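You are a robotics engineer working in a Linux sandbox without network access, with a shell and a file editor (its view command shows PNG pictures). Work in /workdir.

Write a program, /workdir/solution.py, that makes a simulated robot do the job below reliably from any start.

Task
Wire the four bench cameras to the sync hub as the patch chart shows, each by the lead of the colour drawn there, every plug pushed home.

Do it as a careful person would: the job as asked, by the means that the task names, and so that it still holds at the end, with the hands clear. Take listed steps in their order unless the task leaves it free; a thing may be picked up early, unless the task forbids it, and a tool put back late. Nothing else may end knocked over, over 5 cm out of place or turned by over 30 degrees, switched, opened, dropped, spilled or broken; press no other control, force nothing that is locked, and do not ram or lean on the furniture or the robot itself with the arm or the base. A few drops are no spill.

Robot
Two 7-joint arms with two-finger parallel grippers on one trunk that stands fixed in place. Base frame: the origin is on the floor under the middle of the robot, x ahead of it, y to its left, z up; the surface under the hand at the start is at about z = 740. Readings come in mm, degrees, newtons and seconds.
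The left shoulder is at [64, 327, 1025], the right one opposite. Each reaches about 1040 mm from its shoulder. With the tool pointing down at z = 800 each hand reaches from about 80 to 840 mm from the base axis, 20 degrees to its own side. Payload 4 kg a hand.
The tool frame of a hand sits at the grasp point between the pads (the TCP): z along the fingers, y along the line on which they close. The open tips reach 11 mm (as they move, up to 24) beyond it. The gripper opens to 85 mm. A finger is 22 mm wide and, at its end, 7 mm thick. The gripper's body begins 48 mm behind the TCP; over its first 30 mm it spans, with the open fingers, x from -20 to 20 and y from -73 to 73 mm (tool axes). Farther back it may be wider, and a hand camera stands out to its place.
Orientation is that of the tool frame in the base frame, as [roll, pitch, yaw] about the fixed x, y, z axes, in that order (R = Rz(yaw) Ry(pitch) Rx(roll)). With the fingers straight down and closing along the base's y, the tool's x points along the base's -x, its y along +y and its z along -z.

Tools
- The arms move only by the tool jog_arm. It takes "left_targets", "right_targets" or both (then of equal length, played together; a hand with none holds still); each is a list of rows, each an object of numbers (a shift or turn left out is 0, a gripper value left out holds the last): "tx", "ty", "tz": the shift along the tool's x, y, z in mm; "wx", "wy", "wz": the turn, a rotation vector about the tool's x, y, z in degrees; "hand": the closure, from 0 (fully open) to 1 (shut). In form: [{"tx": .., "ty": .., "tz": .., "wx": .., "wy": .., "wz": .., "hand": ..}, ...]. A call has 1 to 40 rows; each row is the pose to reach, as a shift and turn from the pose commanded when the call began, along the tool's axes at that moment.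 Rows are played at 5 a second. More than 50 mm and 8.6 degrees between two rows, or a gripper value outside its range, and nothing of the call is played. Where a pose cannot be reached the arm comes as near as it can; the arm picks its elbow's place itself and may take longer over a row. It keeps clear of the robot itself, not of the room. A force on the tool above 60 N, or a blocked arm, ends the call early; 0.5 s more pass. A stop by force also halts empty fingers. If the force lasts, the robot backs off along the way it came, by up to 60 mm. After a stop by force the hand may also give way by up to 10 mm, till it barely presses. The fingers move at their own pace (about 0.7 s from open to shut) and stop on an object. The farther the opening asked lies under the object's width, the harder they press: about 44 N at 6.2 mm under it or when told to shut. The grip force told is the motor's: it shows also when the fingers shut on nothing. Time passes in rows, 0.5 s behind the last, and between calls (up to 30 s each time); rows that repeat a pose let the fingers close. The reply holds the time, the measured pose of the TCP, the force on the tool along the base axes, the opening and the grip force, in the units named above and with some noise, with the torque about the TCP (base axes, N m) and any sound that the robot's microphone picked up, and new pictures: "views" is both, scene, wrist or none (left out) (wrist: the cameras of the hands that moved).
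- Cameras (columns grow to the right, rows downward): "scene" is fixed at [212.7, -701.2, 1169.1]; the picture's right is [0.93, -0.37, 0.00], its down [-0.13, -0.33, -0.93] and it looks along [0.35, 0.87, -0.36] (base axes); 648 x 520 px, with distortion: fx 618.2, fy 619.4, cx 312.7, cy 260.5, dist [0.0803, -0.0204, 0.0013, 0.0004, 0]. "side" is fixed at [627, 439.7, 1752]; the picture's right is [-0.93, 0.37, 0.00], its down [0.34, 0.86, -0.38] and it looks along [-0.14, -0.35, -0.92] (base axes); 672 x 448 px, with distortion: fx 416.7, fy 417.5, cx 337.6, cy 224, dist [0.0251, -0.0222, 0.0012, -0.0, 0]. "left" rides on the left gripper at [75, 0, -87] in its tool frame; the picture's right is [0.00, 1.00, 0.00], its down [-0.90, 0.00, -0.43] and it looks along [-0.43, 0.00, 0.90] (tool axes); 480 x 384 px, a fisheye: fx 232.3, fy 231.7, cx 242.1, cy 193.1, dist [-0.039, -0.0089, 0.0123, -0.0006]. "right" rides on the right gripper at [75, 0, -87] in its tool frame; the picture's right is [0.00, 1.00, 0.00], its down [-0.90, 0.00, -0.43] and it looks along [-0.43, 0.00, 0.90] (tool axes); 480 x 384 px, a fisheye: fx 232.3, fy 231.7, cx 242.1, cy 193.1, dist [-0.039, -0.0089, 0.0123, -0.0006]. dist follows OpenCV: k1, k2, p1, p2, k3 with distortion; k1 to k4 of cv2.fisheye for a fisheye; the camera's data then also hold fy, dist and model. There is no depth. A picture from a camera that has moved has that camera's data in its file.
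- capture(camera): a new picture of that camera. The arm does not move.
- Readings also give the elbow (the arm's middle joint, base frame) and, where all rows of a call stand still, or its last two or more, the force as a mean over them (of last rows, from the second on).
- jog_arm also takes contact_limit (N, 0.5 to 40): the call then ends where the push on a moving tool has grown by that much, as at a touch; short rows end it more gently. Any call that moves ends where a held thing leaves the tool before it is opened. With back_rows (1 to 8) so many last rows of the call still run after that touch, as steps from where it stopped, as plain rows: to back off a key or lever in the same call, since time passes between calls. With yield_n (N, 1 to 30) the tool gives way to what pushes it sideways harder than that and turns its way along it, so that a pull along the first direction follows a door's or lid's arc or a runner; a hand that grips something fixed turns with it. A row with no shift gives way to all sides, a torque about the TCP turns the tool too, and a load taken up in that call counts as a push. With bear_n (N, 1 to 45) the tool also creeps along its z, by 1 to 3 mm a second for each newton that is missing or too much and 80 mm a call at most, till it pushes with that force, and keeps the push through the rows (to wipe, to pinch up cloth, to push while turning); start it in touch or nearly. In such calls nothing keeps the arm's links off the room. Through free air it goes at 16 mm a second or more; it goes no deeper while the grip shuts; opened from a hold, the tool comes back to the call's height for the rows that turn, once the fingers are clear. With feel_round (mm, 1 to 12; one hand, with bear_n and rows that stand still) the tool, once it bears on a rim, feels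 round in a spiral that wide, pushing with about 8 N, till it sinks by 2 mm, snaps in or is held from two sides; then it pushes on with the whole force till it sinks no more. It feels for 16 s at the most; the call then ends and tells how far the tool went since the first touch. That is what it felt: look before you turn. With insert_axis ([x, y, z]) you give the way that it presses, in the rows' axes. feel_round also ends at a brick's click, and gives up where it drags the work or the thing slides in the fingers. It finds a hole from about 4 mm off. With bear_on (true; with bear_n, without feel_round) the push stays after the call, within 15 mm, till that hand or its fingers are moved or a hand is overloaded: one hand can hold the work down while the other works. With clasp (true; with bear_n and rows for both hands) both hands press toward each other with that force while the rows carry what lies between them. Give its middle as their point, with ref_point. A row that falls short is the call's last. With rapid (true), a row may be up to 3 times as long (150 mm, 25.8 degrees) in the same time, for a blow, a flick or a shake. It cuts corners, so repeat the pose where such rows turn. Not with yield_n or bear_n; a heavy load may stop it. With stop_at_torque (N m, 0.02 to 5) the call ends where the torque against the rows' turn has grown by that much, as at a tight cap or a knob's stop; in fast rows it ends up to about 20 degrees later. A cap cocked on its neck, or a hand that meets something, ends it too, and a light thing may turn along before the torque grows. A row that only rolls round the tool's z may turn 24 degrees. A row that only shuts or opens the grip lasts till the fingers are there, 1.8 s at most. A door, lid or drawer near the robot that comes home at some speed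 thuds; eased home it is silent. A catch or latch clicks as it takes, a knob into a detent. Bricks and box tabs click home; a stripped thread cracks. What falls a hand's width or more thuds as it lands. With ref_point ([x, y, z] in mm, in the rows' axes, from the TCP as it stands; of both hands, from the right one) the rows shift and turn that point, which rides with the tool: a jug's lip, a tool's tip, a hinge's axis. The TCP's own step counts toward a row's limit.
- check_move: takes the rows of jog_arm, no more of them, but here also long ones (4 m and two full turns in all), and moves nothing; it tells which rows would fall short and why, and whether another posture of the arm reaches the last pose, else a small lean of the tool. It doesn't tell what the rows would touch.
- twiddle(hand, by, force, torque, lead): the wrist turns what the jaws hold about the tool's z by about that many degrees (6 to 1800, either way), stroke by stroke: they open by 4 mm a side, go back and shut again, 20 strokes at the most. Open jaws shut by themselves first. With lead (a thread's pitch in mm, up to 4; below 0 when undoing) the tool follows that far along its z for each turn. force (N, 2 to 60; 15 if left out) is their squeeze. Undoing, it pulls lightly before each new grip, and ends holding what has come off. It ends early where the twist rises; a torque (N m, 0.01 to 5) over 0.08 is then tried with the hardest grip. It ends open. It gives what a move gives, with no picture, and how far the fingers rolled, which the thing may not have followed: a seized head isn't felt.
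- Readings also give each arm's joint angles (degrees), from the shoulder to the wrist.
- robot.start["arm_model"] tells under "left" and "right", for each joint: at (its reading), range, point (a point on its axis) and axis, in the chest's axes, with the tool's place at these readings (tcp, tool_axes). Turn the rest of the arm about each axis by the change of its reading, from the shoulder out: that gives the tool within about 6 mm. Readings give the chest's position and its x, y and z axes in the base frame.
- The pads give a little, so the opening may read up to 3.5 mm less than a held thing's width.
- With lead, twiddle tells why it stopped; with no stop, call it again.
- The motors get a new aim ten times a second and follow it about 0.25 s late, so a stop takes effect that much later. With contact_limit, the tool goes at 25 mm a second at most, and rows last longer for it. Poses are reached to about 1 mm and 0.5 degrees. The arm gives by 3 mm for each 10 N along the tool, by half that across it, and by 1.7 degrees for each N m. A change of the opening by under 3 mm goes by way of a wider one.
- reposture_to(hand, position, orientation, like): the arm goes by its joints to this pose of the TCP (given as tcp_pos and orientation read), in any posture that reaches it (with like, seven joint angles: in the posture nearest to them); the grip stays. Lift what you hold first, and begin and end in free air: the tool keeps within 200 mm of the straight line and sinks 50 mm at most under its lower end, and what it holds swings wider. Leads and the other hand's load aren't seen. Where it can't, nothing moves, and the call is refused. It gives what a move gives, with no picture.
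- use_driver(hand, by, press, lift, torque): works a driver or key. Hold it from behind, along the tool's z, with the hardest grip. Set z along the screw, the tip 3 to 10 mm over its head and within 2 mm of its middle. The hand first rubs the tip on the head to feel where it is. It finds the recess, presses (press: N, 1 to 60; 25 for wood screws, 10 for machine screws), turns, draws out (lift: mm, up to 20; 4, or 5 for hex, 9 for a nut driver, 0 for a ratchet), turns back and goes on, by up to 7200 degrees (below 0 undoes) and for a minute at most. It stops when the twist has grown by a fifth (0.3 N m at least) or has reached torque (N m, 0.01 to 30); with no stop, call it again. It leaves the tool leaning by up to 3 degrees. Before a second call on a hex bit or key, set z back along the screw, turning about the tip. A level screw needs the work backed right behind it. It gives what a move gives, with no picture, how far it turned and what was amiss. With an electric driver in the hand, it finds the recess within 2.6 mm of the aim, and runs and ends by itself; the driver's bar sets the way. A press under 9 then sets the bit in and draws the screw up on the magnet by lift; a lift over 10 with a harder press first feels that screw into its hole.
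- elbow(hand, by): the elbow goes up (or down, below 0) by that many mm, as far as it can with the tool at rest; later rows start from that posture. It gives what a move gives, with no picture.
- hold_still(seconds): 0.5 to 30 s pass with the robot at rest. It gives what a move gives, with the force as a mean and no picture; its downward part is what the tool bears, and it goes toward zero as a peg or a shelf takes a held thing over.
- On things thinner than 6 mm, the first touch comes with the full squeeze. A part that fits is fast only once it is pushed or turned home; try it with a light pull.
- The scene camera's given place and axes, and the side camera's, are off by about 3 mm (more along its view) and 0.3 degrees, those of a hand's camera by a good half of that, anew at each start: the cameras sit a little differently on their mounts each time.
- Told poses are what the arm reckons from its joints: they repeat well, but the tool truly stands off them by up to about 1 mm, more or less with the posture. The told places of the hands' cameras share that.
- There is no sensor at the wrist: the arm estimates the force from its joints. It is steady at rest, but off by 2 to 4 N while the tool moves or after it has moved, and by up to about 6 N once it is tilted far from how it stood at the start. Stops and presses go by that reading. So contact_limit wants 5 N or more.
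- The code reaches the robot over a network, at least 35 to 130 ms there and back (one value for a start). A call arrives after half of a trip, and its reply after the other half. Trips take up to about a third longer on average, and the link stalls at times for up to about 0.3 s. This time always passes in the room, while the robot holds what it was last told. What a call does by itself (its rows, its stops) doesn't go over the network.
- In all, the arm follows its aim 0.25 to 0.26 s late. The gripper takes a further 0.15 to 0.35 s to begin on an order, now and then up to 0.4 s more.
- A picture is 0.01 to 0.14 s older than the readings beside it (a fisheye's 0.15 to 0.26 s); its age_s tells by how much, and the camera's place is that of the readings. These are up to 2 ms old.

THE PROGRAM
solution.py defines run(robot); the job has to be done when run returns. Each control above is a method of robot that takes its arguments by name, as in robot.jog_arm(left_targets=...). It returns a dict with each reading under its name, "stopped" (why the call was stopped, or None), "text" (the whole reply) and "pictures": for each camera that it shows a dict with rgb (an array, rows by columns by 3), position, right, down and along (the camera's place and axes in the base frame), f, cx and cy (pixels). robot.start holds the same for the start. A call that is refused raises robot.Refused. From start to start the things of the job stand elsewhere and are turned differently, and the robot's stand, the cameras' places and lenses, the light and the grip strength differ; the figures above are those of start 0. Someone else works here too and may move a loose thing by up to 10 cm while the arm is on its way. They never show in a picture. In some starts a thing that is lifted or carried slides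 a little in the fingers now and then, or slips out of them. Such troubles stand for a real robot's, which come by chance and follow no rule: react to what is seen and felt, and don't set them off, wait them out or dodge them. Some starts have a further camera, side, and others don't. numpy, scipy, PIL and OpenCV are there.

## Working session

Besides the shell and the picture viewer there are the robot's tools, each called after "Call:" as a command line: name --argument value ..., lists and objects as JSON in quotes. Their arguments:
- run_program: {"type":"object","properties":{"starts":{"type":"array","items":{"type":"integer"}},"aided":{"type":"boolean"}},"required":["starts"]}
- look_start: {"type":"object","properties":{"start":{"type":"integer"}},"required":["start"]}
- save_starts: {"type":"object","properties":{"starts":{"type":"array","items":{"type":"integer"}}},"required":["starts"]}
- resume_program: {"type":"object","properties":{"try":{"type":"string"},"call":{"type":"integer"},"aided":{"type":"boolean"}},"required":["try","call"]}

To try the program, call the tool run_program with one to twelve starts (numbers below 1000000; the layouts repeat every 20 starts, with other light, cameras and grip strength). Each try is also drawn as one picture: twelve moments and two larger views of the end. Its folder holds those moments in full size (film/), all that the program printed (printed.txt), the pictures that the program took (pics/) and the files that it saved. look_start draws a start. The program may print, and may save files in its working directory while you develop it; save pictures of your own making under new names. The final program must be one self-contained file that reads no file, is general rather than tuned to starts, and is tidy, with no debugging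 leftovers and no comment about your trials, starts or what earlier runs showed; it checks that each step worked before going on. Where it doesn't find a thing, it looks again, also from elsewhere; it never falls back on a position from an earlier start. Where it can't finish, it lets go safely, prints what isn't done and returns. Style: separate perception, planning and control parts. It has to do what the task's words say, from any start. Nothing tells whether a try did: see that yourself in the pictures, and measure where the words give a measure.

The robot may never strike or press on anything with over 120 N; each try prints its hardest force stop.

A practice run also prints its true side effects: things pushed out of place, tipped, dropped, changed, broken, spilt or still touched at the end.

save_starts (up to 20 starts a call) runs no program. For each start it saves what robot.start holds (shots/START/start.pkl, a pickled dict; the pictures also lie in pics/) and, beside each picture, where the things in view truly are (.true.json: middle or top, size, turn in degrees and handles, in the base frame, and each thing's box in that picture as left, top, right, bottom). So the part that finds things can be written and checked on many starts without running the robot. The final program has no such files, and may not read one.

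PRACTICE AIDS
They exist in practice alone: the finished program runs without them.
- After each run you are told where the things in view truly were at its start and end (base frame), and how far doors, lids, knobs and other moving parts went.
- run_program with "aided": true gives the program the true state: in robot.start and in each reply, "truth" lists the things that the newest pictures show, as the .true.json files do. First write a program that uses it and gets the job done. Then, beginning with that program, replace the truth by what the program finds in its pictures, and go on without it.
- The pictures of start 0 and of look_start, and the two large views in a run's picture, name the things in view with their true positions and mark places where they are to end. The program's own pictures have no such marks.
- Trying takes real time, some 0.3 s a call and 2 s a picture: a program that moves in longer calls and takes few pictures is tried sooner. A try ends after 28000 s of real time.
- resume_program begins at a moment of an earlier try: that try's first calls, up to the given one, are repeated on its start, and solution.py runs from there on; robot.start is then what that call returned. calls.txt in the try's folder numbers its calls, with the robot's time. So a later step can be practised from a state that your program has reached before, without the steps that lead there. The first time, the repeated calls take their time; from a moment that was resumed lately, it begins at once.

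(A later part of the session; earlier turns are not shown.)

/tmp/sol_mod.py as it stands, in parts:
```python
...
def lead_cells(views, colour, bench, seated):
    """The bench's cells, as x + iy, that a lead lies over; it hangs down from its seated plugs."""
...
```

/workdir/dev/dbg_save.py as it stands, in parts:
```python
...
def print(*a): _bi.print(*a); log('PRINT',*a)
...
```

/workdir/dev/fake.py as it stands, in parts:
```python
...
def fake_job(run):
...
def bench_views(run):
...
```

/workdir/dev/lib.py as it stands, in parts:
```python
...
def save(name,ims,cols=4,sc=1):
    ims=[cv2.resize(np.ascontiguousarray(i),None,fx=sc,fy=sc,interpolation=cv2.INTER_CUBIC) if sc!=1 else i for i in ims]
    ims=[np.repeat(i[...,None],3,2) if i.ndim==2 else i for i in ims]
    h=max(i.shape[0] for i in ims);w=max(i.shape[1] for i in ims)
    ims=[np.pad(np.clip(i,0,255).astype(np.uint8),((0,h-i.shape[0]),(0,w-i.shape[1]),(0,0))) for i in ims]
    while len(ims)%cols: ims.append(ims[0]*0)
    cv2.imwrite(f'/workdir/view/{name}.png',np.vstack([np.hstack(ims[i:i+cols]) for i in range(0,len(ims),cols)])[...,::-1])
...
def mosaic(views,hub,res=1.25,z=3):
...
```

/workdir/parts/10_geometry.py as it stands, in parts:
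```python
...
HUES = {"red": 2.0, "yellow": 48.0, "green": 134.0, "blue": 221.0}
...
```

```bash
cd /workdir && cat parts/70_arm.py parts/75_hand.py; cat dev/dbg_save.py dev/t14.py dev/t25.py dev/fake.py
```

```text
# ======================================================================================
# Control: one arm
# ======================================================================================

WORK_POSTURE = [-10, 20, -40, 90, 15, 75, 150]


class Setback(Exception):
    """A step failed in a way that a new look and a new plan may mend."""


class Stuck(Exception):
    """The job can't go on."""


def closure(opening):
    return float(np.interp(opening, [0, 15, 26, 43, 60, 85], [1, 0.82, 0.7, 0.5, 0.3, 0]))


class Arm:
    """Moves one hand by poses in the base frame and takes its pictures."""

    def __init__(self, robot, side):
        self.robot, self.side, self.sign = robot, side, SIDES[side]
        self.reply = robot.start
        self.reach = Reach(robot.start, side)
        self.calibration = Calibration()
        self.heard = Counter()
        self.shut = False

    def _call(self, control, **arguments):
        reply = getattr(self.robot, control)(**arguments)
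        self.reply = {**self.reply, **reply}
        for sounds in re.findall(r"^heard(.*)", reply["text"], re.MULTILINE):
            self.heard.update(re.findall(r"\w+", sounds))
        return not reply["stopped"]

    def _reading(self, name):
        return self.reply[f"{self.side}_{name}"]

    @property
    def pose(self):
        return Pose(np.array(self._reading("tcp_pos"), float), turn("xyz", self._reading("orientation")))

    @property
    def force(self):
        return np.array(self._reading("contact_force"), float)

    @property
    def joints(self):
        return np.array(self._reading("joint angles"), float)

    @property
    def elbow(self):
        return np.array(self._reading("elbow"), float)

    @property
    def opening(self):
        return float(self._reading("width"))

    def _rows(self, path, step, spin):
        rows, start, back = [], self.pose, self.pose.inverse()
        for goal in path:
            distance, angle = start.gap(goal)
            count = int(max(1, np.ceil(distance / step), np.ceil(angle / spin)))
            for k in range(1, count + 1):
                row = back @ start.toward(goal, k / count)
                values = [*row.p, *Rotation.from_matrix(row.R).as_rotvec(degrees=True)]
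                rows.append(dict(zip(("tx", "ty", "tz", "wx", "wy", "wz"), map(float, values))))
            start = goal
        return rows

    def _play(self, rows, **options):
        return self._call("jog_arm", **{f"{self.side}_targets": rows}, **options)

    def move(self, *path, step=40.0, spin=8.0, opening=None, rest=0, **options):
        """Go through the poses; returns whether the call ran to its end."""
        rows = self._rows(path, step, spin)
        rows += [dict(rows[-1]) for _ in range(rest)]
        if opening is not None:
            for row in rows:
                row["hand"] = closure(opening)
        return self._play(rows, **options)

    def go(self, *path, **options):
        """Move through free air, and make sure that the hand got there."""
        if not self.move(*path, **options):
            raise Setback(f"the {self.side} hand was stopped: {self.reply['stopped']}")
        distance, angle = self.pose.gap(path[-1])
        if distance > 8 or angle > 5:
            raise Setback(f"the {self.side} hand fell short of its goal")

    def settle(self, goal, tolerance=1.0):
        """Take out what the motors left of the way to a pose."""
        for _ in range(3):
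            distance, angle = self.pose.gap(goal)
            if distance + 0.5 * angle < tolerance:
                break
            self.move(goal, rest=1)

    def grip(self, opening):
        self.shut = opening < BODY_HEIGHT
        self._play([{"hand": closure(opening)}] * 3)

    def unwind(self):
        """Take the posture with the elbow up and the wrist in mid range, unless the arm has it."""
        if self.joints[1] < 0 or self.joints[6] < 0:
            with suppress(self.robot.Refused):
                self._call("reposture_to", hand=self.side, position=self.pose.p.tolist(),
                           orientation=[180, 0, 180], like=WORK_POSTURE)

    def look(self):
        self._call("capture", camera=self.side)
        return View(self.reply["pictures"][self.side], self.pose, self.opening).correct(self.calibration.mount)

    def look_from(self, tool, opening=None):
        if self.pose.gap(tool)[0] > 5 or opening is not None:
            self.move(tool, opening=opening, rest=2)
        return self.look()


# ======================================================================================
# Control: handling a plug
# ======================================================================================


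class Hand(Arm):
    """Takes a plug from the table, and pushes it into a socket or lays it down."""

    LIFT = 65.0  # carries a plug over the plugs and cables that are in their sockets
    SLIP = 2.5  # a plug that has slid more than this in the fingers is taken anew
    RELEASE = 19.5  # an opening that keeps the fingers off the neighbouring plugs
    WIDE = 34.0  # an opening in which a plug that its cable turns doesn't jam
    NARROW = 18.5  # an opening that lets no other cable in beside the plug
    SQUEEZE = 7.0  # the opening asked for to hold a plug with the full force
    AIMS = [(0, 0), (0, 2.5), (0, -2.5), (2.5, 0), (-2.5, 0), (0, 5), (0, -5)]

    def __init__(self, robot, side):
        super().__init__(robot, side)
        self.colour = None
        self.held = None  # the held plug's pose in the tool frame
        self.advance = None  # where the picture showed its front when it was taken

    @property
    def bench(self):
        return BenchMap(self.calibration.fixtures["hub"])

    def socket(self, name):
        """A socket's pose as this arm reckons it: a camera's by its letter, a port's by number."""
        fixtures = self.calibration.fixtures
        return fixtures.get(name) if name in LETTERS else fixtures["hub"].shifted(y=-port_offset(int(name)))

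    def pick(self, colour, plug, grip, seated, obstacles):
        for attempt in range(3):
            plug, view = self._sight(colour, plug, grip, seated)
            if not obstacles.clear_of(grip.on(plug), grip.opening):
                raise Setback(f"there is no room for the hand at the {colour} plug")
            across = leads_across(view, colour, plug, 5)
            if len(across) < 2:
                break
            if np.ptp(across) > 20 or attempt == 2:
                raise Setback(f"the {colour} plug lies under another lead")
            plug = self._draw_out(plug, grip, across)
        crowded = len(leads_across(view, colour, plug, 17)) > 2 and not grip.askew
        self._take(colour, plug, grip.on(plug), self.NARROW if crowded else None)
        self.advance = plug_advance(self.look(), colour, self.pose @ self.held)
        if self.advance is None:
            raise Setback(f"the {colour} plug doesn't show between the fingers")
        room = min(0.0, -35 - self.bench.place(plug)[0])
        self._carry(self.pose.moved(self.LIFT * UP + room * self.bench.frame.R[:, 0]), step=18)

    def _sight(self, colour, plug, grip, seated):
        """Stop over a plug; returns where it lies now, and the picture."""
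        for _ in range(2):
            self.go(grip.on(plug).moved(HOVER * UP), opening=grip.opening, rest=2)
            view = self.look()
            found = [pose for _, pose in find_plugs(view, colour, self.bench, seated)]
            nearest = min(found, key=lambda pose: sum(pose.gap(plug)), default=None)
            distance, angle = nearest.gap(plug) if nearest else (np.inf, np.inf)
            if distance > 35 or angle > 25:
                raise Setback(f"the {colour} plug isn't where it was")
            plug = nearest
            if distance < 8 and angle < 8:
                break
        return plug, view

    def _draw_out(self, plug, grip, across):
        """Slide a plug from under a lead that lies across it, held by the end that is free."""
        if across.mean() > -BODY_LENGTH / 2:
            hold, way = np.clip(across.min() - 3, -18, 0), across.min() - NOSE_LENGTH - 20
        else:
            hold, way = np.clip(across.max() + 31, 0, 20), across.max() + BODY_LENGTH + 30
        self._close_at(grip.on(plug.shifted(x=hold)), self.NARROW)
        start = self.pose
        self.move(start.moved(2 * UP + way * plug.R[:, 0]), step=5, contact_limit=8)
        plug = plug.moved((self.pose.p - start.p) * [1, 1, 0])
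        self.withdraw()
        return plug

    def tug(self, tug):
        """Take a cable, draw it along just above the other leads, and lay it down."""
        self.go(tug.start.moved(HOVER * UP), opening=tug.OPENING, rest=2)
        self._close_at(tug.start, None, 0.0)
        if not 0.8 < self.opening < 3 * CABLE_RADIUS:
            raise Setback(f"the fingers shut at {self.opening} mm, not on the {tug.colour} cable")
        self.move(tug.start.toward(tug.goal, 0.2).moved(15 * UP), tug.goal.moved(15 * UP), tug.goal.moved(5 * UP),
                  step=5, spin=5, contact_limit=8)
        self.withdraw()

    def _close_at(self, tool, opening, squeeze=SQUEEZE):
        """Lower the open fingers to a pose and shut them; a cable may keep them a little higher."""
        self.go(tool.moved(22 * UP), opening=opening, rest=2 * bool(opening))
        self.settle(tool.moved(22 * UP), 1.5)
        self.move(tool, step=8, contact_limit=10)
        above = self.pose.p[2] - tool.p[2]
        if above > 5.5:
            raise Setback(f"something is in the way of the {self.side} hand's fingers")
        self.settle(tool.moved(max(above, 0) * UP), 1.2)
        self.grip(squeeze)

    def _take(self, colour, plug, tool, opening=None):
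        """Close on a plug's sides and note how it sits in the hand."""
        self._close_at(tool, opening)
        if abs(self.opening - BODY_WIDTH) > 0.9:
            raise Setback(f"the fingers shut at {self.opening} mm, not on the {colour} plug's sides")
        between = Pose.level([*self.pose.p[:2], plug.p[2]], self.pose.yaw)
        middle = between.local(plug.world([-BODY_LENGTH / 2, 0, 0]))[0]
        self.colour, self.held = colour, self.pose.inverse() @ between.shifted(x=middle + BODY_LENGTH / 2)

    def _carry(self, *path, step=25, **options):
        try:
            self.go(*path, step=step, **options)
        finally:
            if self.opening < BODY_HEIGHT - 3:
                self.held = None
        if self.held is None:
            raise Setback(f"the {self.colour} plug slipped out of the fingers")

    def put_down(self, place):
        tool = self.bench.plug_at(place) @ self.held.inverse()
        self._carry(tool.moved(self.LIFT * UP), tool.moved(15 * UP))
        self.move(tool, step=5, contact_limit=8)
        self.withdraw(self.WIDE)

    def let_go(self, place):
        """Lay down what the hand still holds, and take it clear."""
        try:
            if self.held:
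                self.put_down(place)
        except Setback as setback:
            print(f"Setback: {setback}.")
        self.withdraw()

    def withdraw(self, opening=RELEASE):
        """Open the fingers and rise clear of the leads."""
        if self.shut:
            self.grip(max(opening, self.opening + 4.5))
        self.held = None
        if self.pose.p[2] < SOCKET_Z + 70:
            back = -unit(self.pose.R[:, 1] @ turn("z", 90))
            self.move(self.pose.moved(25 * UP + 4 * back), self.pose.moved(70 * UP + 30 * back), step=18, rest=2)

    def plug_in(self, socket):
        """Put the held plug into a socket, let go of it and see that it is home."""
        ahead, home = socket.R[:, 0], socket @ self.held.inverse()
        self._carry(home.moved(17 * UP - 80 * ahead), home.moved(6 * UP - 34 * ahead), rest=2)
        self._check_grip()
        if not any(self._enter(socket.shifted(y=y, z=z)) for y, z in self.AIMS):
            raise Setback(f"the {self.colour} plug doesn't go into its socket")
        self.withdraw()
        self.see_home(self.colour, socket, self.look())

    def _sits_as_taken(self):
        advance = plug_advance(self.look(), self.colour, self.pose @ self.held)
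        return advance is not None and abs(advance - self.advance) <= self.SLIP

    def _check_grip(self):
        if not self._sits_as_taken():
            raise Setback(f"the {self.colour} plug has slid in the fingers")

    def _depth(self, socket):
        return socket.local((self.pose @ self.held).p)[0]

    def _enter(self, aim):
        """Try the nose at one aim; push on if it goes in, else draw back."""
        ahead, home = aim.R[:, 0], aim @ self.held.inverse()
        before = home.moved(-(NOSE_LENGTH + 4) * ahead)
        self._carry(before, step=10)
        self.settle(before)
        start = self.pose
        snaps = self.heard["snap"]
        self.move(home.moved(-2 * ahead), step=3, contact_limit=14)
        if self._depth(aim) > 4 - NOSE_LENGTH:
            guided = self.pose.p - start.p
            self._push(aim, guided - ahead * (guided @ ahead))
            if self.heard["snap"] > snaps or (self._depth(aim) > -3 and self._sits_as_taken()):
                return True
        self._carry(before.moved(-2 * ahead), step=5)
        self._check_grip()
        return False

    def _push(self, socket, sideways=0.0):
        beyond = (14 - self._depth(socket)) * socket.R[:, 0]
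        self.move(self.pose.moved(beyond + sideways), step=2.5, contact_limit=20)

    def see_home(self, colour, socket, view, doubted=False):
        """Take hold of a plug again and push it if it is in doubt or shows a gap to its socket."""
        for most_gap in (-np.inf if doubted else 1.7, 2.6, 3.2):
            advance = plug_advance(view, colour, socket.shifted(x=-4))
            if advance is not None and 4 - advance < most_gap:
                return
            if advance is None or most_gap > 3:
                raise Setback(f"the {colour} plug isn't home")
            plug = socket.shifted(x=advance - 4)
            self.go(Grip().on(plug).moved(70 * UP), opening=self.RELEASE + 2)
            self._take(colour, plug, Grip().on(plug))
            self._push(socket)
            self.withdraw()
            view = self.look()



import pickle as _pk, builtins as _bi, traceback as _tb
_n=[0]
LOG=open('log.txt','w',buffering=1)
np.set_printoptions(precision=1,suppress=True,linewidth=200)
def log(*a): _bi.print(*a,file=LOG)
def print(*a): _bi.print(*a); log('PRINT',*a)
_look=Arm.look
def _look2(self):
    v=_look(self); _n[0]+=1; v.n=_n[0]
    _pk.dump(dict(pic=dict(self.reply['pictures'][self.side]),tool=(self.pose.p,self.pose.R),opening=self.opening,mount=self.calibration.mount,side=self.side,truth=self.reply.get('truth'),t=self.reply['t']),open(f'v{_n[0]:03d}.pkl','wb'))
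    log('   look',_n[0],self.side)
    return v
Arm.look=_look2
_call=Arm._call; _c=[0]
def _call2(self,control,**o):
    ok=_call(self,control,**o); _c[0]+=1
    extra=[l[:110] for l in self.reply['text'].split('\n') if l.strip() and not l.startswith(('stops so far','t:','left_','right_','chest','right joints','left joints'))]
    P=self.pose
    if control!='capture':
        log('  ',f'#{_c[0]}',self.side[0],self.reply['t'],len(o.get(self.side+'_targets',[])),P.p,round(P.yaw,1),'F',self.force,'w',self.opening,'E',self.elbow.round().astype(int).tolist(),'j',self.joints.round().astype(int).tolist(),*[k for k in o if 'targets' not in k],*extra)
    elif any('heard' in l for l in extra): log('   ',*[l for l in extra if 'heard' in l])
    return ok
Arm._call=_call2
def _mv(m): return f"{m.colour[0]}{'LR'[m.end]}{m.side[0]}{'' if m.grip==Grip(15,0) else (m.grip.tilt,m.grip.askew)}>{m.socket or m.spot}".replace(' ','')
_plan=Planner.plan
def _plan2(self,leads,courses,cover):
    log('SCENE',' '.join(f"{l.colour[0]}:"+'|'.join('*' if s else ','.join(map(str,p)) for p,s in zip(l.places,l.seated)) for l in leads),'cover',[f"{leads[i].colour[0]}{'LR'[e]}<{leads[j].colour[0]}{cover[i,e,j]:.1f}" for i,e,j in np.argwhere(cover>0)])
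    r=_plan(self,leads,courses,cover); log('PLAN',*map(_mv,r),round(self.best.cost,1)); return r
Planner.plan=_plan2
_tp=TugPlanner.plan
def _tp2(self,colour,*a):
    r=_tp(self,colour,*a); log('TUG',colour,r and (r.side,self.bench.place(r.start),self.bench.place(r.goal))); return r
TugPlanner.plan=_tp2
_la=leads_across
def leads_across(v,c,p,h):
    r=_la(v,c,p,h)
    if len(r): log('   across',c,h,len(r),r.min(),r.max())
    return r
_adv=plug_advance
def plug_advance(v,c,p):
    r=_adv(v,c,p); log('   advance',c,r if r is None else round(r,1)); return r
_dep=Hand._depth
def _dep2(self,s):
    log('   depth',s.local((self.pose@self.held).p)); return _dep(self,s)
Hand._depth=_dep2
_sr=Survey.run
def _sr2(self):
    r=_sr(self); log('SURVEY',r,self.station.hub.p,round(self.station.hub.yaw,1))
    _pk.dump({s:(h.calibration.mount,{k:(p.p,p.R) for k,p in h.calibration.fixtures.items()}) for s,h in self.station.hands.items()},open('cal.pkl','wb'))
    return r
Survey.run=_sr2
_run=run
def run(robot):
    try: _run(robot)
    except Exception: log(_tb.format_exc()); raise
Job.MOST_MOVES=30
from lib import *
H=pickle.load(open('hubs.pkl','rb'))
SOCK={'A':310,'B':190,'C':-190,'D':-310,**{str(k):-port_offset(k) for k in range(1,7)}}
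W={'yellow':('A','3'),'red':('B','5'),'green':('2','C'),'blue':('4','D')}
def setup(s):
    st=pickle.load(open(f'../shots/{s}/start.pkl','rb'))
    B=BenchMap(Pose.level([*H[s],SOCKET_Z]))
    P=Planner({k:Reach(st,k) for k in SIDES},B,{n:((0,y,0),['left','right'] if n not in LETTERS else ['left' if y>0 else 'right']) for n,y in SOCK.items()})
    T=start_truth(s);leads=[]
    for c in HUES:
        ps=sorted([B.place(p) for cc,p,_ in T if cc==c],key=lambda q:-q[1])
        leads.append(Lead(c,W[c],tuple(ps),(False,False)))
    return P,leads
if __name__=='__main__':
  for s in range(20):
    P,leads=setup(s)
    C=lead_courses([l.places for l in leads]); M=along_plugs([l.places for l in leads],-12.5)
    d=np.abs(C[None,None]-M[:,:,None]).min(-1); cover=np.clip((25-d)/10,0,1)
    for k in range(4): cover[k,:,k]=0
    t=time.time(); mv=P.plan(leads,C,cover)
    print(s,H[s].round(),f'{time.time()-t:.1f}s {P.best.cost:.1f}',' '.join(f"{m.colour[0]}{'LR'[m.end]}{m.side[0]}{'' if m.grip==Grip(15,0) else (m.grip.tilt,m.grip.askew)}>{m.socket or m.spot}".replace(' ','') for m in mv))
from fake import *
ims=[]
for s in (21,24,25,26,27,28,29,30,31,32,33,34):
    run=f'013_start{s}'; job=fake_job(run); V=bench_views(run)[0][-2:]
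    cells={c:lead_cells(V,c,job.bench,[]) for c in HUES}; n=0
    for a,b in itertools.combinations(HUES,2):
        d=np.abs(cells[a][:,None]-cells[b]); i,j=np.nonzero(d<4.5); P=(cells[a][i]+cells[b][j])/2
        while len(P):
            near=np.abs(P-P[0])<25; c=P[near].mean(); P=P[~near]; n+=1
            w=job.bench.frame.world([c.real,c.imag,5]); v=min(V,key=lambda v:np.linalg.norm(v.pose.p-w))
            im=np.ascontiguousarray(crop(v,w,r=14,sc=6)); cv2.putText(im,f'{s} {c.real:.0f},{c.imag:.0f}',(2,14),0,.5,(0,0,0),1); ims.append(im)
    print(s,n,end='; ')
save('a',ims,10)
from lib import *
import types,re
WIR={'A':('yellow',3),'B':('red',5),'C':('green',2),'D':('blue',4)}
def fake_job(run):
    s=int(run.split('start')[1])%20
    st=pickle.load(open(f'../shots/{s}/start.pkl','rb'))
    station=Station(types.SimpleNamespace(start=st))
    cal=pickle.load(open(f'../runs/{run}/cal.pkl','rb'))
    for k,h in station.hands.items():
        h.calibration.mount=cal[k][0]; h.calibration.fixtures={n:Pose(*p) for n,p in cal[k][1].items()}
    station.hub=station.hands['left'].calibration.fixtures['hub']
    return Job(station,WIR)
def bench_views(run):
    L=open(f'/workdir/runs/{run}/log.txt').read().split('\n');looks=[];S=[]
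    for l in L:
        if l.startswith('   look'): looks.append(int(l.split()[1]))
        if l.startswith(('PLAN','TUG')): S.append(looks);looks=[]
    S.append(looks);out=[]
    for ns in S:
        V=[lv(run,n) for n in ns[-10:]]; V=[v for v in V if v.pose.p[2]>990 and v.pose.R[2,2]<-.85]
        out.append(V)
    return out
def draw_tug(job,tug,V):
    hub=job.station.hub.p; im=mosaic(V[:2],hub,1.25)
    px=lambda p:(int((500-(p[1]-hub[1]))/1.25),int((30-(p[0]-hub[0]))/1.25))
    if tug:
        cv2.arrowedLine(im,px(tug.start.p),px(tug.goal.p),(255,0,255),1)
        for T in (tug.start,tug.goal):
            for s in (1,-1): cv2.polylines(im,[np.array([px(T.world([x,s*y,0])) for x,y in ((-11,8),(11,8),(11,15),(-11,15))])],True,(0,0,0),1)
        cv2.putText(im,f'{tug.colour} {tug.side} {tug.start.yaw:.0f} {tug.goal.yaw:.0f}',(5,320),0,.6,(200,0,200),2)
    return im
def plan_tug(job,V,colour,end=None):
    job.views=V; job.finds={c:job._find(c) for c in job.sockets}
    got=[]
    job.station.use=lambda side:types.SimpleNamespace(tug=got.append)
    if colour is None: colour=[c for c,f in job.finds.items() if not f.whole][0]
    job.tug_planner.tried=[]
    job._tug(colour,None if end is None else job._lead(colour).places[end])
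    return got[0] if got else None
```

```bash
cd /workdir/dev && cat lib.py sc.py sum.sh t26.py; cat ../parts/20_view.py | sed -n 1,156p
```

```text
import sys,glob,pickle,time,json,os
src=''.join(open(f).read() for f in sorted(glob.glob('/workdir/parts/*.py')))
open('/tmp/sol_mod.py','w').write(src)
sys.path.insert(0,'/tmp')
from sol_mod import *
np.set_printoptions(precision=2,suppress=True,linewidth=170)
def lv(run,n,corr=True):
    d=pickle.load(open(f'/workdir/runs/{run}/v{n:03d}.pkl','rb'))
    v=View(d['pic'],Pose(*d['tool']),d['opening'])
    if corr: v.correct(d['mount'])
    v.side=d['side'];v.truth=d.get('truth');v.opening=d['opening'];v.t=d['t'];v.n=n
    return v
def allv(run): return [lv(run,int(os.path.basename(f)[1:4])) for f in sorted(glob.glob(f'/workdir/runs/{run}/v[0-9]*.pkl'))]
def save(name,ims,cols=4,sc=1):
    ims=[cv2.resize(np.ascontiguousarray(i),None,fx=sc,fy=sc,interpolation=cv2.INTER_CUBIC) if sc!=1 else i for i in ims]
    ims=[np.repeat(i[...,None],3,2) if i.ndim==2 else i for i in ims]
    h=max(i.shape[0] for i in ims);w=max(i.shape[1] for i in ims)
    ims=[np.pad(np.clip(i,0,255).astype(np.uint8),((0,h-i.shape[0]),(0,w-i.shape[1]),(0,0))) for i in ims]
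    while len(ims)%cols: ims.append(ims[0]*0)
    cv2.imwrite(f'/workdir/view/{name}.png',np.vstack([np.hstack(ims[i:i+cols]) for i in range(0,len(ims),cols)])[...,::-1])
def plug_truth(things):
    out=[]
    for t in things:
        if t['name'].endswith('plug'):
            P=Pose.level(t['centre'],t['yaw']+90); out.append((t['name'].split()[0],P.shifted(x=12.5),t['tilt']))
    return out
def start_truth(s):
    seen={}
    for f in glob.glob(f'/workdir/shots/{s%20}/pics/*.true.json'):
        for t in json.load(open(f))['things']: seen[(t['name'],tuple(t['centre']))]=t
    return plug_truth(seen.values())
def rough7(s): return {k:Pose(*p) for k,p in pickle.load(open('/workdir/dev/rough7.pkl','rb'))[s].items()}
def crop(v,P,img=None,r=22,sc=8,draw=()):
    c=v.project(P).round().astype(int); o=c-r
    im=np.pad(v.rgb if img is None else np.repeat(np.clip(img,0,255)[...,None],3,2).astype(np.uint8),((r,r),(r,r),(0,0)))[c[1]:c[1]+2*r,c[0]:c[0]+2*r]
    im=cv2.resize(im,None,fx=sc,fy=sc,interpolation=cv2.INTER_CUBIC)
    for pose,col in draw:
        for piece in PLUG_PIECES:
            q=((v.project(pose.world(piece))-o+.5)*sc-.5).astype(np.int32)
            cv2.polylines(im,[cv2.convexHull(q)],True,col,1)
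    return im[::-1,::-1]
def mosaic(views,hub,res=1.25,z=3):
    xs=np.arange(30,-380,-res);ys=np.arange(500,-500,-res)
    X,Y=np.meshgrid(xs,ys,indexing='ij');P=np.stack([X+hub[0],Y+hub[1],0*X+740+z],-1)
    tot=0;w=1e-9
    for v in views:
        rgb=v.rgb.astype(np.float32);rgb=rgb/np.median(rgb[v.clear>0],0)*170
        im,seen=v.sample(rgb,P);k=seen*(300/np.linalg.norm(P-v.pose.p,axis=-1))**40*1e9
        tot=tot+im*k[...,None];w=w+k
    return np.ascontiguousarray(np.clip(tot/w[...,None],0,255).astype(np.uint8))
def scenes(run):
    L=open(f'/workdir/runs/{run}/log.txt').read().split('\n');out=[];looks=[]
    for l in L:
        if l.startswith('   look'): looks.append(int(l.split()[1]))
        if l.startswith('SCENE'): out.append(looks[-2:])
    return out
from lib import *
run=sys.argv[1]; cal=pickle.load(open(f'../runs/{run}/cal.pkl','rb')); hub=cal['left'][1]['hub'][0]
a,b=(int(sys.argv[2]),int(sys.argv[3])) if len(sys.argv)>2 else (0,99)
L=open(f'/workdir/runs/{run}/log.txt').read().split('\n');looks=[];S=[]
for l in L:
    if l.startswith('   look'): looks.append(int(l.split()[1]))
    if l.startswith('TUG') and not looks and S: S[-1][1]='TUG '+l.split()[1]
    elif l.startswith(('PLAN','TUG')): S.append([list(looks),' '.join(l.split()[(l[0]=='P'):2])]);looks=[]
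    if l.startswith('PRINT Setback') and S: S[-1][1]+=' !'
S.append([looks,'end'])
ims=[]
for k,(ns,txt) in list(enumerate(S))[a:b]:
    V=[lv(run,n) for n in ns[-10:]]; V=[v for v in V if v.pose.p[2]>1100 and v.pose.R[2,2]<-.85][-2:]
    if not V: continue
    im=mosaic(V,hub,2.1);cv2.putText(im,f'{k} v{V[0].n} {txt}',(3,188),0,.5,(200,0,200),2);ims.append(im)
save('a',ims,4)
#!/bin/bash
# compact step list: scene -> first move, setbacks
awk '/^SCENE/{s=$0; sub(/^SCENE /,"",s); gsub(/cover |\x27/,"",s); gsub(/\*\|\*/,"**",s)} /^PLAN/{print n++, s, "=>", $2} /^TUG/{print "    ",$0} /^PRINT/{sub(/^PRINT (Setback: )?/,""); print "     !",$0} /pop/{print "     pop"} /thud/{print "     thud"}' /workdir/runs/$1/log.txt | cut -c1-190
import re,glob,math,sys
def parse(l):
    d={}
    for c,a,b in re.findall(r'(\w):([^ |]+)\|([^ ]+)',l.split('cover')[0]):
        for e,t in zip('LR',(a,b)): d[c+e]=None if t=='*' else tuple(map(int,t.split(',')))
    return d
for run in sys.argv[1:]:
    L=open(f'../runs/{run}/log.txt').read().split('\n'); S=[]
    for l in L:
        if l.startswith('SCENE'): S.append([parse(l),''])
        elif l.startswith('PLAN'): S[-1][1]=(l.split()+[''])[1]
        elif l.startswith('TUG') and S and 'None' not in l: S[-1][1]+='T'+l.split()[1][0]
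        elif l.startswith('PRINT Setback') and S: S[-1][1]+='!'
    out=[]
    for (a,m),(b,_) in zip(S,S[1:]+[[{},'']]):
        mv=[f"{k}{math.dist(a[k][:2],b[k][:2]):.0f}" for k in a if k!=m[:2] and a[k] and b.get(k) and math.dist(a[k][:2],b[k][:2])>14]
        mv+=[k+'OUT' for k in a if a[k] is None and b.get(k)]
        m=re.sub(r'[lr](\([^>]*\))?>','>',m,1); m=re.sub(r',-?\d+\)',')',m)
        out.append(m+('['+' '.join(mv)+']' if mv else ''))
    print(run[-7:],*out[:22])

# ======================================================================================
# Perception: pictures
# ======================================================================================


class View:
    """One picture with its camera model; a hand's picture knows what the gripper hides."""

    def __init__(self, picture, tool=None, opening=FULL_OPENING):
        self.rgb = np.asarray(picture["rgb"], np.uint8)
        self.gray = self.rgb.astype(np.float32).mean(axis=2)
        u, _, vt = np.linalg.svd(np.array([picture[k] for k in ("right", "down", "along")], float))
        self.told = Pose(np.array(picture["position"], float), (u @ vt).T)
        self.pose = self.told
        self.focal = np.array([picture["f"], picture.get("fy", picture["f"])], float)
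        self.centre = np.array([picture["cx"], picture["cy"]], float) - 0.5
        self.dist = np.array(picture.get("dist", np.zeros(5)), float)
        self.fisheye = picture.get("model") == "fisheye"
        self.tool = tool
        rows, cols = np.indices(self.gray.shape)
        radius = np.hypot(cols - self.centre[0], rows - self.centre[1]) / self.focal[0]
        self.inside = ((radius < 1.02) | (not self.fisheye)).astype(np.float32)
        self.clear = self._clear_part(opening)

    def correct(self, mount):
        """Apply the camera's mounting error: a shift and a turn in its own axes."""
        spin = Rotation.from_rotvec(mount[3:], degrees=True).as_matrix()
        self.pose = self.told @ Pose(np.asarray(mount[:3], float), spin)
        return self

    def project(self, points):
        q = self.pose.local(points)
        x, y, z = q[..., 0], q[..., 1], q[..., 2]
        if self.fisheye:
            radius = np.hypot(x, y) + 1e-9
            angle = np.minimum(np.arctan2(radius, z), 1.5)
            scale = angle * np.polyval([*self.dist[3::-1], 1.0], angle * angle) / radius
            a, b = x * scale, y * scale
        else:
            k1, k2, p1, p2, k3 = self.dist
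            x, y = (np.clip(v / np.maximum(z, 1e-3), -1.5, 1.5) for v in (x, y))
            r2 = x * x + y * y
            gain = 1 + r2 * (k1 + r2 * (k2 + r2 * k3))
            a = x * gain + 2 * p1 * x * y + p2 * (r2 + 2 * x * x)
            b = y * gain + 2 * p2 * x * y + p1 * (r2 + 2 * y * y)
        return np.stack([a, b], axis=-1) * self.focal + self.centre

    @cached_property
    def _tint(self):
        """Hue, chroma and brightness, with the grey of the room taken as white."""
        rgb = cv2.GaussianBlur(self.rgb.astype(np.float32), None, 0.6)
        lit = rgb[(self.clear > 0) & (rgb.max(axis=2) < 252)]
        grey = np.median(lit[lit.mean(axis=1) >= np.percentile(lit.mean(axis=1), 40)], axis=0)
        hue, saturation, value = cv2.split(cv2.cvtColor(rgb / grey, cv2.COLOR_RGB2HSV))
        return hue, saturation * value, value

    def chroma(self, colour):
        """How much of a colour each pixel holds; unlike saturation it mixes evenly at edges."""
        hue, chroma, _ = self._tint
        return chroma * np.clip((30 - np.abs(wrap(hue - HUES[colour]))) / 12, 0, 1)

    def mask(self, colour):
        """From 0 to 1: whether a pixel has a colour, in light or in shade."""
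        middle = 0.19 if colour == "green" else 0.31
        return np.clip((self.chroma(colour) / (self._tint[2] + 0.1) - middle) / 0.2 + 0.5, 0, 1)

    def other_leads(self, colour):
        return sum(self.mask(other) for other in HUES if other != colour)

    @staticmethod
    def read(image, pixels):
        """Values of an image at pixel places of any shape; zero outside it."""
        pixels = np.asarray(pixels, np.float32)
        grid = pixels.reshape(-1, pixels.shape[-2], 2)
        values = cv2.remap(image, grid, None, cv2.INTER_LINEAR)
        return values.reshape(pixels.shape[:-1] + image.shape[2:])

    def sample(self, image, points):
        """Values of an image at points in the room, and whether the camera sees them."""
        pixels = self.project(points)
        return self.read(image, pixels), self.read(self.clear, pixels) > 0.99

    def _clear_part(self, opening):
        clear = self.inside.copy()
        if self.tool is not None:
            for corners in gripper_parts(opening):
                edges = np.linspace(corners[:, None], corners[None], 5).reshape(-1, 3)
                hull = cv2.convexHull(self.project(self.tool.world(edges)).astype(np.int32))
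                cv2.fillConvexPoly(clear, hull, 0.0)
        return clear


def gripper_parts(opening):
    """Convex pieces, in the tool frame, that enclose the gripper as its camera sees it."""
    half = opening / 2
    tip = FINGER_REACH + 3.0 - 13.0 * (opening / FULL_OPENING) ** 2
    parts = [box_corners((-40, 40), (-45, 45), (-110, -70)),
             box_corners((-22, 22), (-40, 40), (-80, -47))]
    for sign in (1, -1):
        pad = box_corners((-13, 13), (half - 2.5, half + 18), (tip - 45, tip))
        link = np.vstack([box_corners((-22, 22), (half - 2.5, half + 36), (tip - 50, tip - 36)),
                          box_corners((-22, 22), (4, 75), (-80, -52))])
        parts += [pad * [1, sign, 1], link * [1, sign, 1]]
    return parts


@dataclass
class Edges:
    """Points on the edges of a thing, each with the edge's way and a step to its bright side."""

    points: np.ndarray
    along: np.ndarray
    bright: np.ndarray

    @staticmethod
    def of(lines, spacing=2.0):
        """From lines given as (one end, other end, step to the bright side)."""
        rows = []
        for a, b, bright in np.array(lines, float):
            count = max(2, round(np.linalg.norm(b - a) / spacing))
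            rows += [(p, unit(b - a), unit(bright)) for p in np.linspace(a, b, count)]
        return Edges(*np.array(rows).transpose(1, 0, 2))


class Sighting:
    """Where a picture shows the edges of a thing, looked for near where a pose puts them."""

    def __init__(self, view, image, edges, pose, reach, clear=None):
        points = pose.world(edges.points)
        pixels = view.project(points)
        along = unit(view.project(points + 0.1 * edges.along @ pose.R.T) - pixels)
        bright = view.project(points + 0.1 * edges.bright @ pose.R.T) - pixels
        normals = along[:, ::-1] * [1, -1]
        normals *= np.sign((normals * bright).sum(axis=1, keepdims=True))

        steps = np.arange(-reach - 1.5, reach + 1.6, 0.25)
        across = pixels[:, None] + steps[:, None] * normals[:, None]
        profile = np.mean([view.read(image, across + k * along[:, None]) for k in (-1, 0, 1)], axis=0)
        slope = ndimage.gaussian_filter1d(profile, 2.5, axis=1, order=1, mode="nearest")[:, 5:-5]
        peak = slope.argmax(axis=1)
        inner = np.clip(peak, 1, slope.shape[1] - 2)
        before, top, after = (slope[np.arange(len(peak)), inner + k] for k in (-1, 0, 1))
        offset = steps[5 + inner] + 0.125 * (before - after) / np.minimum(before - 2 * top + after, -1e-9)

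        visible = np.ones(len(peak), bool) if clear is None else view.read(clear, pixels) > 0.99
        good = visible & (peak == inner) & (top > 0)
        if good.any():
            good &= top > 0.3 * np.percentile(top[good], 70)
        self.view, self.share = view, good.mean()
        self.points, self.normals = edges.points[good], normals[good]
        self.pixels = (pixels + offset[:, None] * normals)[good]

    def misses(self, pose):
        """By how many pixels the edges miss what was seen, with the thing at a pose."""
        return ((self.view.project(pose.world(self.points)) - self.pixels) * self.normals).sum(axis=1)
```

```bash
cd /workdir/dev && ls ../runs | tr '\n' ' '; python3 t14.py 2>&1 | cut -c1-330
```

```text
002_start0 003_start0 004_start0 005_start0 005_start19 006_start0 006_start1 006_start2 006_start3 006_start4 006_start5 006_start6 006_start7 006_start8 006_start9 007_start10 007_start11 007_start12 007_start13 007_start14 007_start15 007_start16 007_start17 007_start18 007_start19 007_start4 007_start7 008_start10 009_start10 010_start0 010_start16 011_start1 011_start16 011_start2 011_start3 011_start4 011_start5 012_start4 013_start21 013_start24 013_start25 013_start26 013_start27 013_start28 013_start29 013_start30 013_start31 013_start32 013_start33 013_start34 0 [659.  78.] 5.2s 18.3 yRl>3 gRl>(-230,0,-45) gLl>2 yLl>A gRr>C bLl>4 rLr>(-190,64,45) rRr>5 rLl>B bRr>D
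1 [560.  78.] 5.3s 21.2 yRl>3 bLl>4 rLr>(-110,96,45) rRr>5 rLl>B bRr>D gLl>(-110,352,45) gRl>(-230,0,-45) yLl>A gLl>2 gRr>C
2 [608. -21.] 5.6s 18.9 yRl>3 gRl>(-150,0,-45) gLl>2 gRr>C yLl>A bLl>4 rLr>(-70,96,45) rRr>5 rLl>B bRr>D
3 [560. -20.] 5.6s 20.3 yRl>3 rLr>(-150,64,45) rRr>5 rLl>B gRl>(-230,0,-45) yLl>A gLl>2 bRr>D gRr>C bLl>4
4 [510.  79.] 5.2s 19.9 gRl>(-70,0,-15) gLl(15,10)>2 gRr>C yLl>A yRl>3 bLl>4 rLr>(-110,0,45) rRr>5 rLl>B bRr>D
5 [510. -71.] 5.6s 20.5 gRl>(-150,0,-45) gLl>2 gRr>C yLl>A yRl>3 rLr(5,0)>(-190,64,45) bLl>4 bRr>D rRr(5,0)>5 rLl>B
6 [559. -20.] 5.7s 23.0 yRl>3 gRl>(-190,0,-45) gLl>2 gRr>C yLl>A rLr>(-190,64,45) rRr>5 rLl>B bLl>4 bRr>D
7 [560. -25.] 5.0s 20.3 yLl>A bLl>4 rLr>(-150,0,45) bRr>D rRr>5 yRl>3 gRl>(-230,0,-45) gLl>2 rLl>B gRr>C
8 [608. -22.] 5.5s 22.0 yRl>3 gRl>(-150,0,-30) gLl>2 gRr>C yLl>A bLl>4 rLr(15,-10)>(-110,0,45) bRr>D rRr>5 rLl>B
9 [707.  28.] 6.2s 21.6 yRl>3 gRl>(-230,0,-45) yLl>A gLl>2 bLl>4 rLr>(-190,96,45) rRr>5 rLl>B bRr>D gRr>C
10 [657.  28.] 5.3s 20.1 bLl>4 yRl>3 gRl>(-70,-64,-45) gLl>2 gRr>C yLl>A rLr>(-110,0,45) rRr>5 rLl>B bRr>D
11 [706.  28.] 6.1s 18.0 yRl>3 bLl>4 gRl>(-70,-64,-45) gLl>2 gRr>C rLr>(-70,96,45) rRr>5 rLl>B bRr>D yLl>A
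12 [659.  28.] 6.5s 20.5 yRl>3 yLl>A bLl>4 rLr>(-70,96,45) rRr>5 rLl>B bRr>D gRl>(-190,-64,-45) gLl>2 gRr>C
13 [658.  78.] 5.4s 18.5 bRr>D bLl>4 yRl>3 rLr>(-70,64,45) rRr>5 rLl>B gRl>(-230,0,-45) gLl>2 gRr>C yLl>A
14 [508. -72.] 6.1s 19.2 gRl>(-70,0,-30) gLl>2 gRr>C yLl>A yRl>3 bLl>4 rLr(5,0)>(-230,64,45) rRr>5 rLl>B bRr>D
15 [558. -21.] 5.4s 19.6 bLl>4 gRl>(-150,-32,-45) gLl>2 gRr>C yLl>A yRl>3 rLr>(-70,96,45) rRr>5 rLl>B bRr>D
16 [ 507. -121.] 6.1s 20.9 bRr>D bLl>4 yRl>3 rLr>(-110,64,45) rRr>5 rLl>B gRl>(-190,-64,-45) gLl>2 gRr>C yLl>A
17 [610. -71.] 5.5s 23.7 bLl>4 bRr>D yRl>3 rLr>(-70,64,30) rRr>5 rLl>B gRl>(-110,0,-45) gLl>2 gRr>C yLl>A
18 [708.  27.] 5.6s 17.6 yLl>A yRl>3 bLl>4 gRl>(-150,0,-45) gLl>2 gRr>C rLr>(-70,96,45) rRr>5 rLl>B bRr>D
19 [658. -70.] 6.6s 22.3 bLl>4 rLr>(-70,64,30) rRr>5 rLl>B bRr>D gRl>(-110,0,-45) gLl>2 gRr>C yLl>A yRl>3
```

```bash
cd /workdir/dev && cat > t27.py <<'E'
from fake import *
ims=[]
for s in (21,24,25,26,27,28,29,30,31,32,33,34):
    run=f'013_start{s}'; job=fake_job(run); V=bench_views(run)[0][-2:]
    im=mosaic(V,job.station.hub.p,1.5)[:250]; cv2.putText(im,f'{s} {job.station.hub.p[:2].round()}',(3,245),0,.5,(200,0,200),2); ims.append(im)
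save('a',ims,3)
E
python3 t27.py
```

```text
(no output)
```

View /workdir/view/a.png

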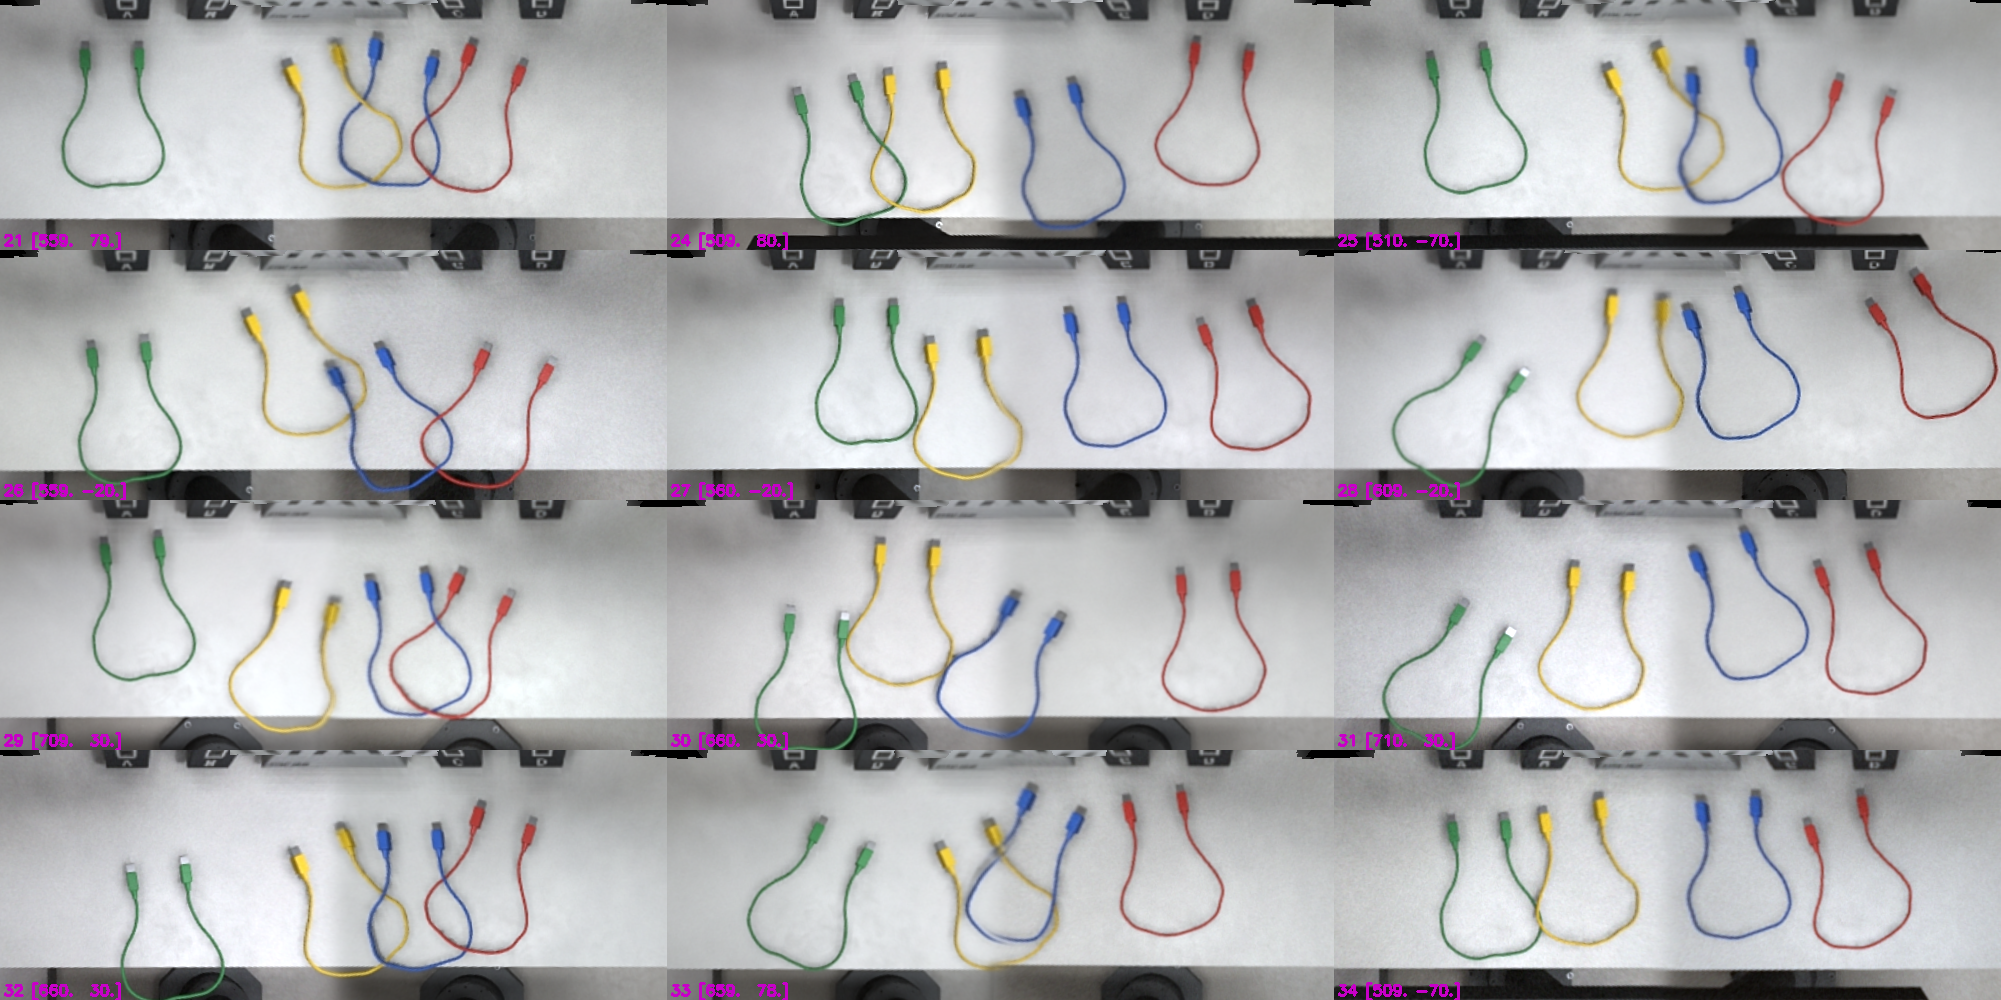

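```bash
cd /workdir/dev && sed -n 1,60p ../parts/10_geometry.py && cat > t28.py <<'E'
from fake import *
from scipy.sparse.csgraph import minimum_spanning_tree
def hidden_by(cells, others):
    tree = cKDTree(np.c_[cells.real, cells.imag])
    links = minimum_spanning_tree(tree.sparse_distance_matrix(tree, 60.0)).tocoo()
    gaps = ((cells[links.row] + cells[links.col]) / 2)[links.data > 3]
    return gaps[np.abs(gaps[:, None] - others).min(axis=1) < 5], links.data[links.data>3][np.abs(gaps[:, None] - others).min(axis=1) < 5]
for run in sorted(glob.glob('../runs/01[013]_*')):
    run=os.path.basename(run)
    if not os.path.exists(f'../runs/{run}/cal.pkl'): continue
    job=fake_job(run); V=bench_views(run)[0][-2:]
    cells={c:lead_cells(V,c,job.bench,[]) for c in HUES}; out=[]
    for a,b in itertools.combinations(HUES,2):
        d=np.abs(cells[a][:,None]-cells[b]).min()
        X=sorted([(g.real,g.imag,t[0],l) for u,t in ((a,b),(b,a)) for g,l in zip(*hidden_by(cells[u],cells[t]))])
        if d<8: out.append(f"{a[0]}{b[0]}:"+','.join(f'{t}({x:.0f} {y:.0f} l{l:.0f})' for x,y,t,l in X))
    print(run,*out)
E
python3 t28.py
```

```text
"""Wire the bench cameras to the sync hub as the patch chart shows.

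Lengths are in mm, angles in degrees, forces in N; places are in the base frame.
"""
import itertools
import math
import re
from collections import Counter
from contextlib import suppress
from dataclasses import dataclass, replace
from functools import cached_property, lru_cache

import cv2
import numpy as np
from scipy import ndimage
from scipy.optimize import least_squares, linear_sum_assignment
from scipy.sparse.csgraph import dijkstra
from scipy.spatial import cKDTree
from scipy.spatial.transform import Rotation

# ======================================================================================
# Geometry and the sizes of the parts
# ======================================================================================

UP = np.array([0.0, 0.0, 1.0])
SIDES = {"left": 1, "right": -1}
TABLE_Z = 740.0
BENCH_DEPTH = 300.0  # from the fronts of the fixtures to the table's near edge

SOCKET_HEIGHT = 41.7
SOCKET_Z = TABLE_Z + SOCKET_HEIGHT
PORT_COUNT, PORT_PITCH, PORT_SIZE = 6, 34.0, (12.8, 8.8)
FRAME_OUTER, FRAME_INNER = (25.8, 22.6), (18.4, 15.0)  # white frame round a camera's socket
LETTERS = "ABCD"
HUES = {"red": 2.0, "yellow": 48.0, "green": 134.0, "blue": 221.0}

# A plug's frame: origin in the middle of the body's front, x toward the nose, z up.
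BODY_LENGTH, BODY_WIDTH, BODY_HEIGHT = 25.0, 15.0, 13.0
NOSE_LENGTH, BOOT_LENGTH, CABLE_RADIUS = 14.0, 14.0, 2.3

CAMERA_IN_TOOL = np.array([75.0, 0.0, -87.0])
FINGER_REACH, FINGER_WIDTH, FINGER_THICKNESS, FULL_OPENING = 24.3, 22.0, 7.0, 85.0


def unit(v):
    v = np.asarray(v, float)
    return v / (np.linalg.norm(v, axis=-1, keepdims=True) + 1e-12)


def wrap(angle):
    return (angle + 180.0) % 360.0 - 180.0


def turn(axes, angles):
    return Rotation.from_euler(axes, angles, degrees=True).as_matrix()


@dataclass
class Pose:
    """A place and the axes (columns) of a frame."""
010_start0 yb:y(-220 -70 l36)
010_start16 yg:g(-191 225 l8),y(-191 226 l4) yb:y(-206 93 l13),y(-127 90 l19)
011_start1 rb:r(-232 -148 l11),b(-145 -144 l10) yb:b(-239 -56 l10),y(-119 -44 l13)
011_start16 yg:g(-193 228 l7),y(-193 228 l7) yb:y(-210 95 l13),y(-129 92 l19)
011_start2 yb:y(-225 -1 l6)
011_start3 rb: yb:y(-226 -93 l16),y(-177 -87 l15)
011_start4 yg:y(-277 156 l13),g(-189 174 l7),y(-188 175 l7)
011_start5 rb: yb:b(-256 -25 l11),b(-142 -41 l13)
013_start21 rb:r(-234 -148 l11),b(-146 -143 l11) yb:b(-243 -56 l10),y(-121 -44 l13)
013_start24 yg:y(-277 157 l14),g(-187 175 l6),y(-187 175 l6)
013_start25 rb: yb:y(-250 -28 l4),b(-250 -27 l11),b(-136 -42 l14)
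013_start26 rb:b(-297 -155 l8),r(-222 -156 l11) yb:b(-212 -26 l11)
013_start27 yg:
013_start28
013_start29 rb:r(-287 -144 l19),b(-151 -156 l10),r(-150 -154 l6)
013_start30 yg: yb:
013_start31
013_start32 rb:r(-267 -199 l12),b(-163 -168 l10) yb:b(-289 -79 l8),b(-187 -75 l8)
013_start33 yb:b(-198 -80 l14),y(-122 2 l13)
013_start34 yg:y(-223 197 l43)
```

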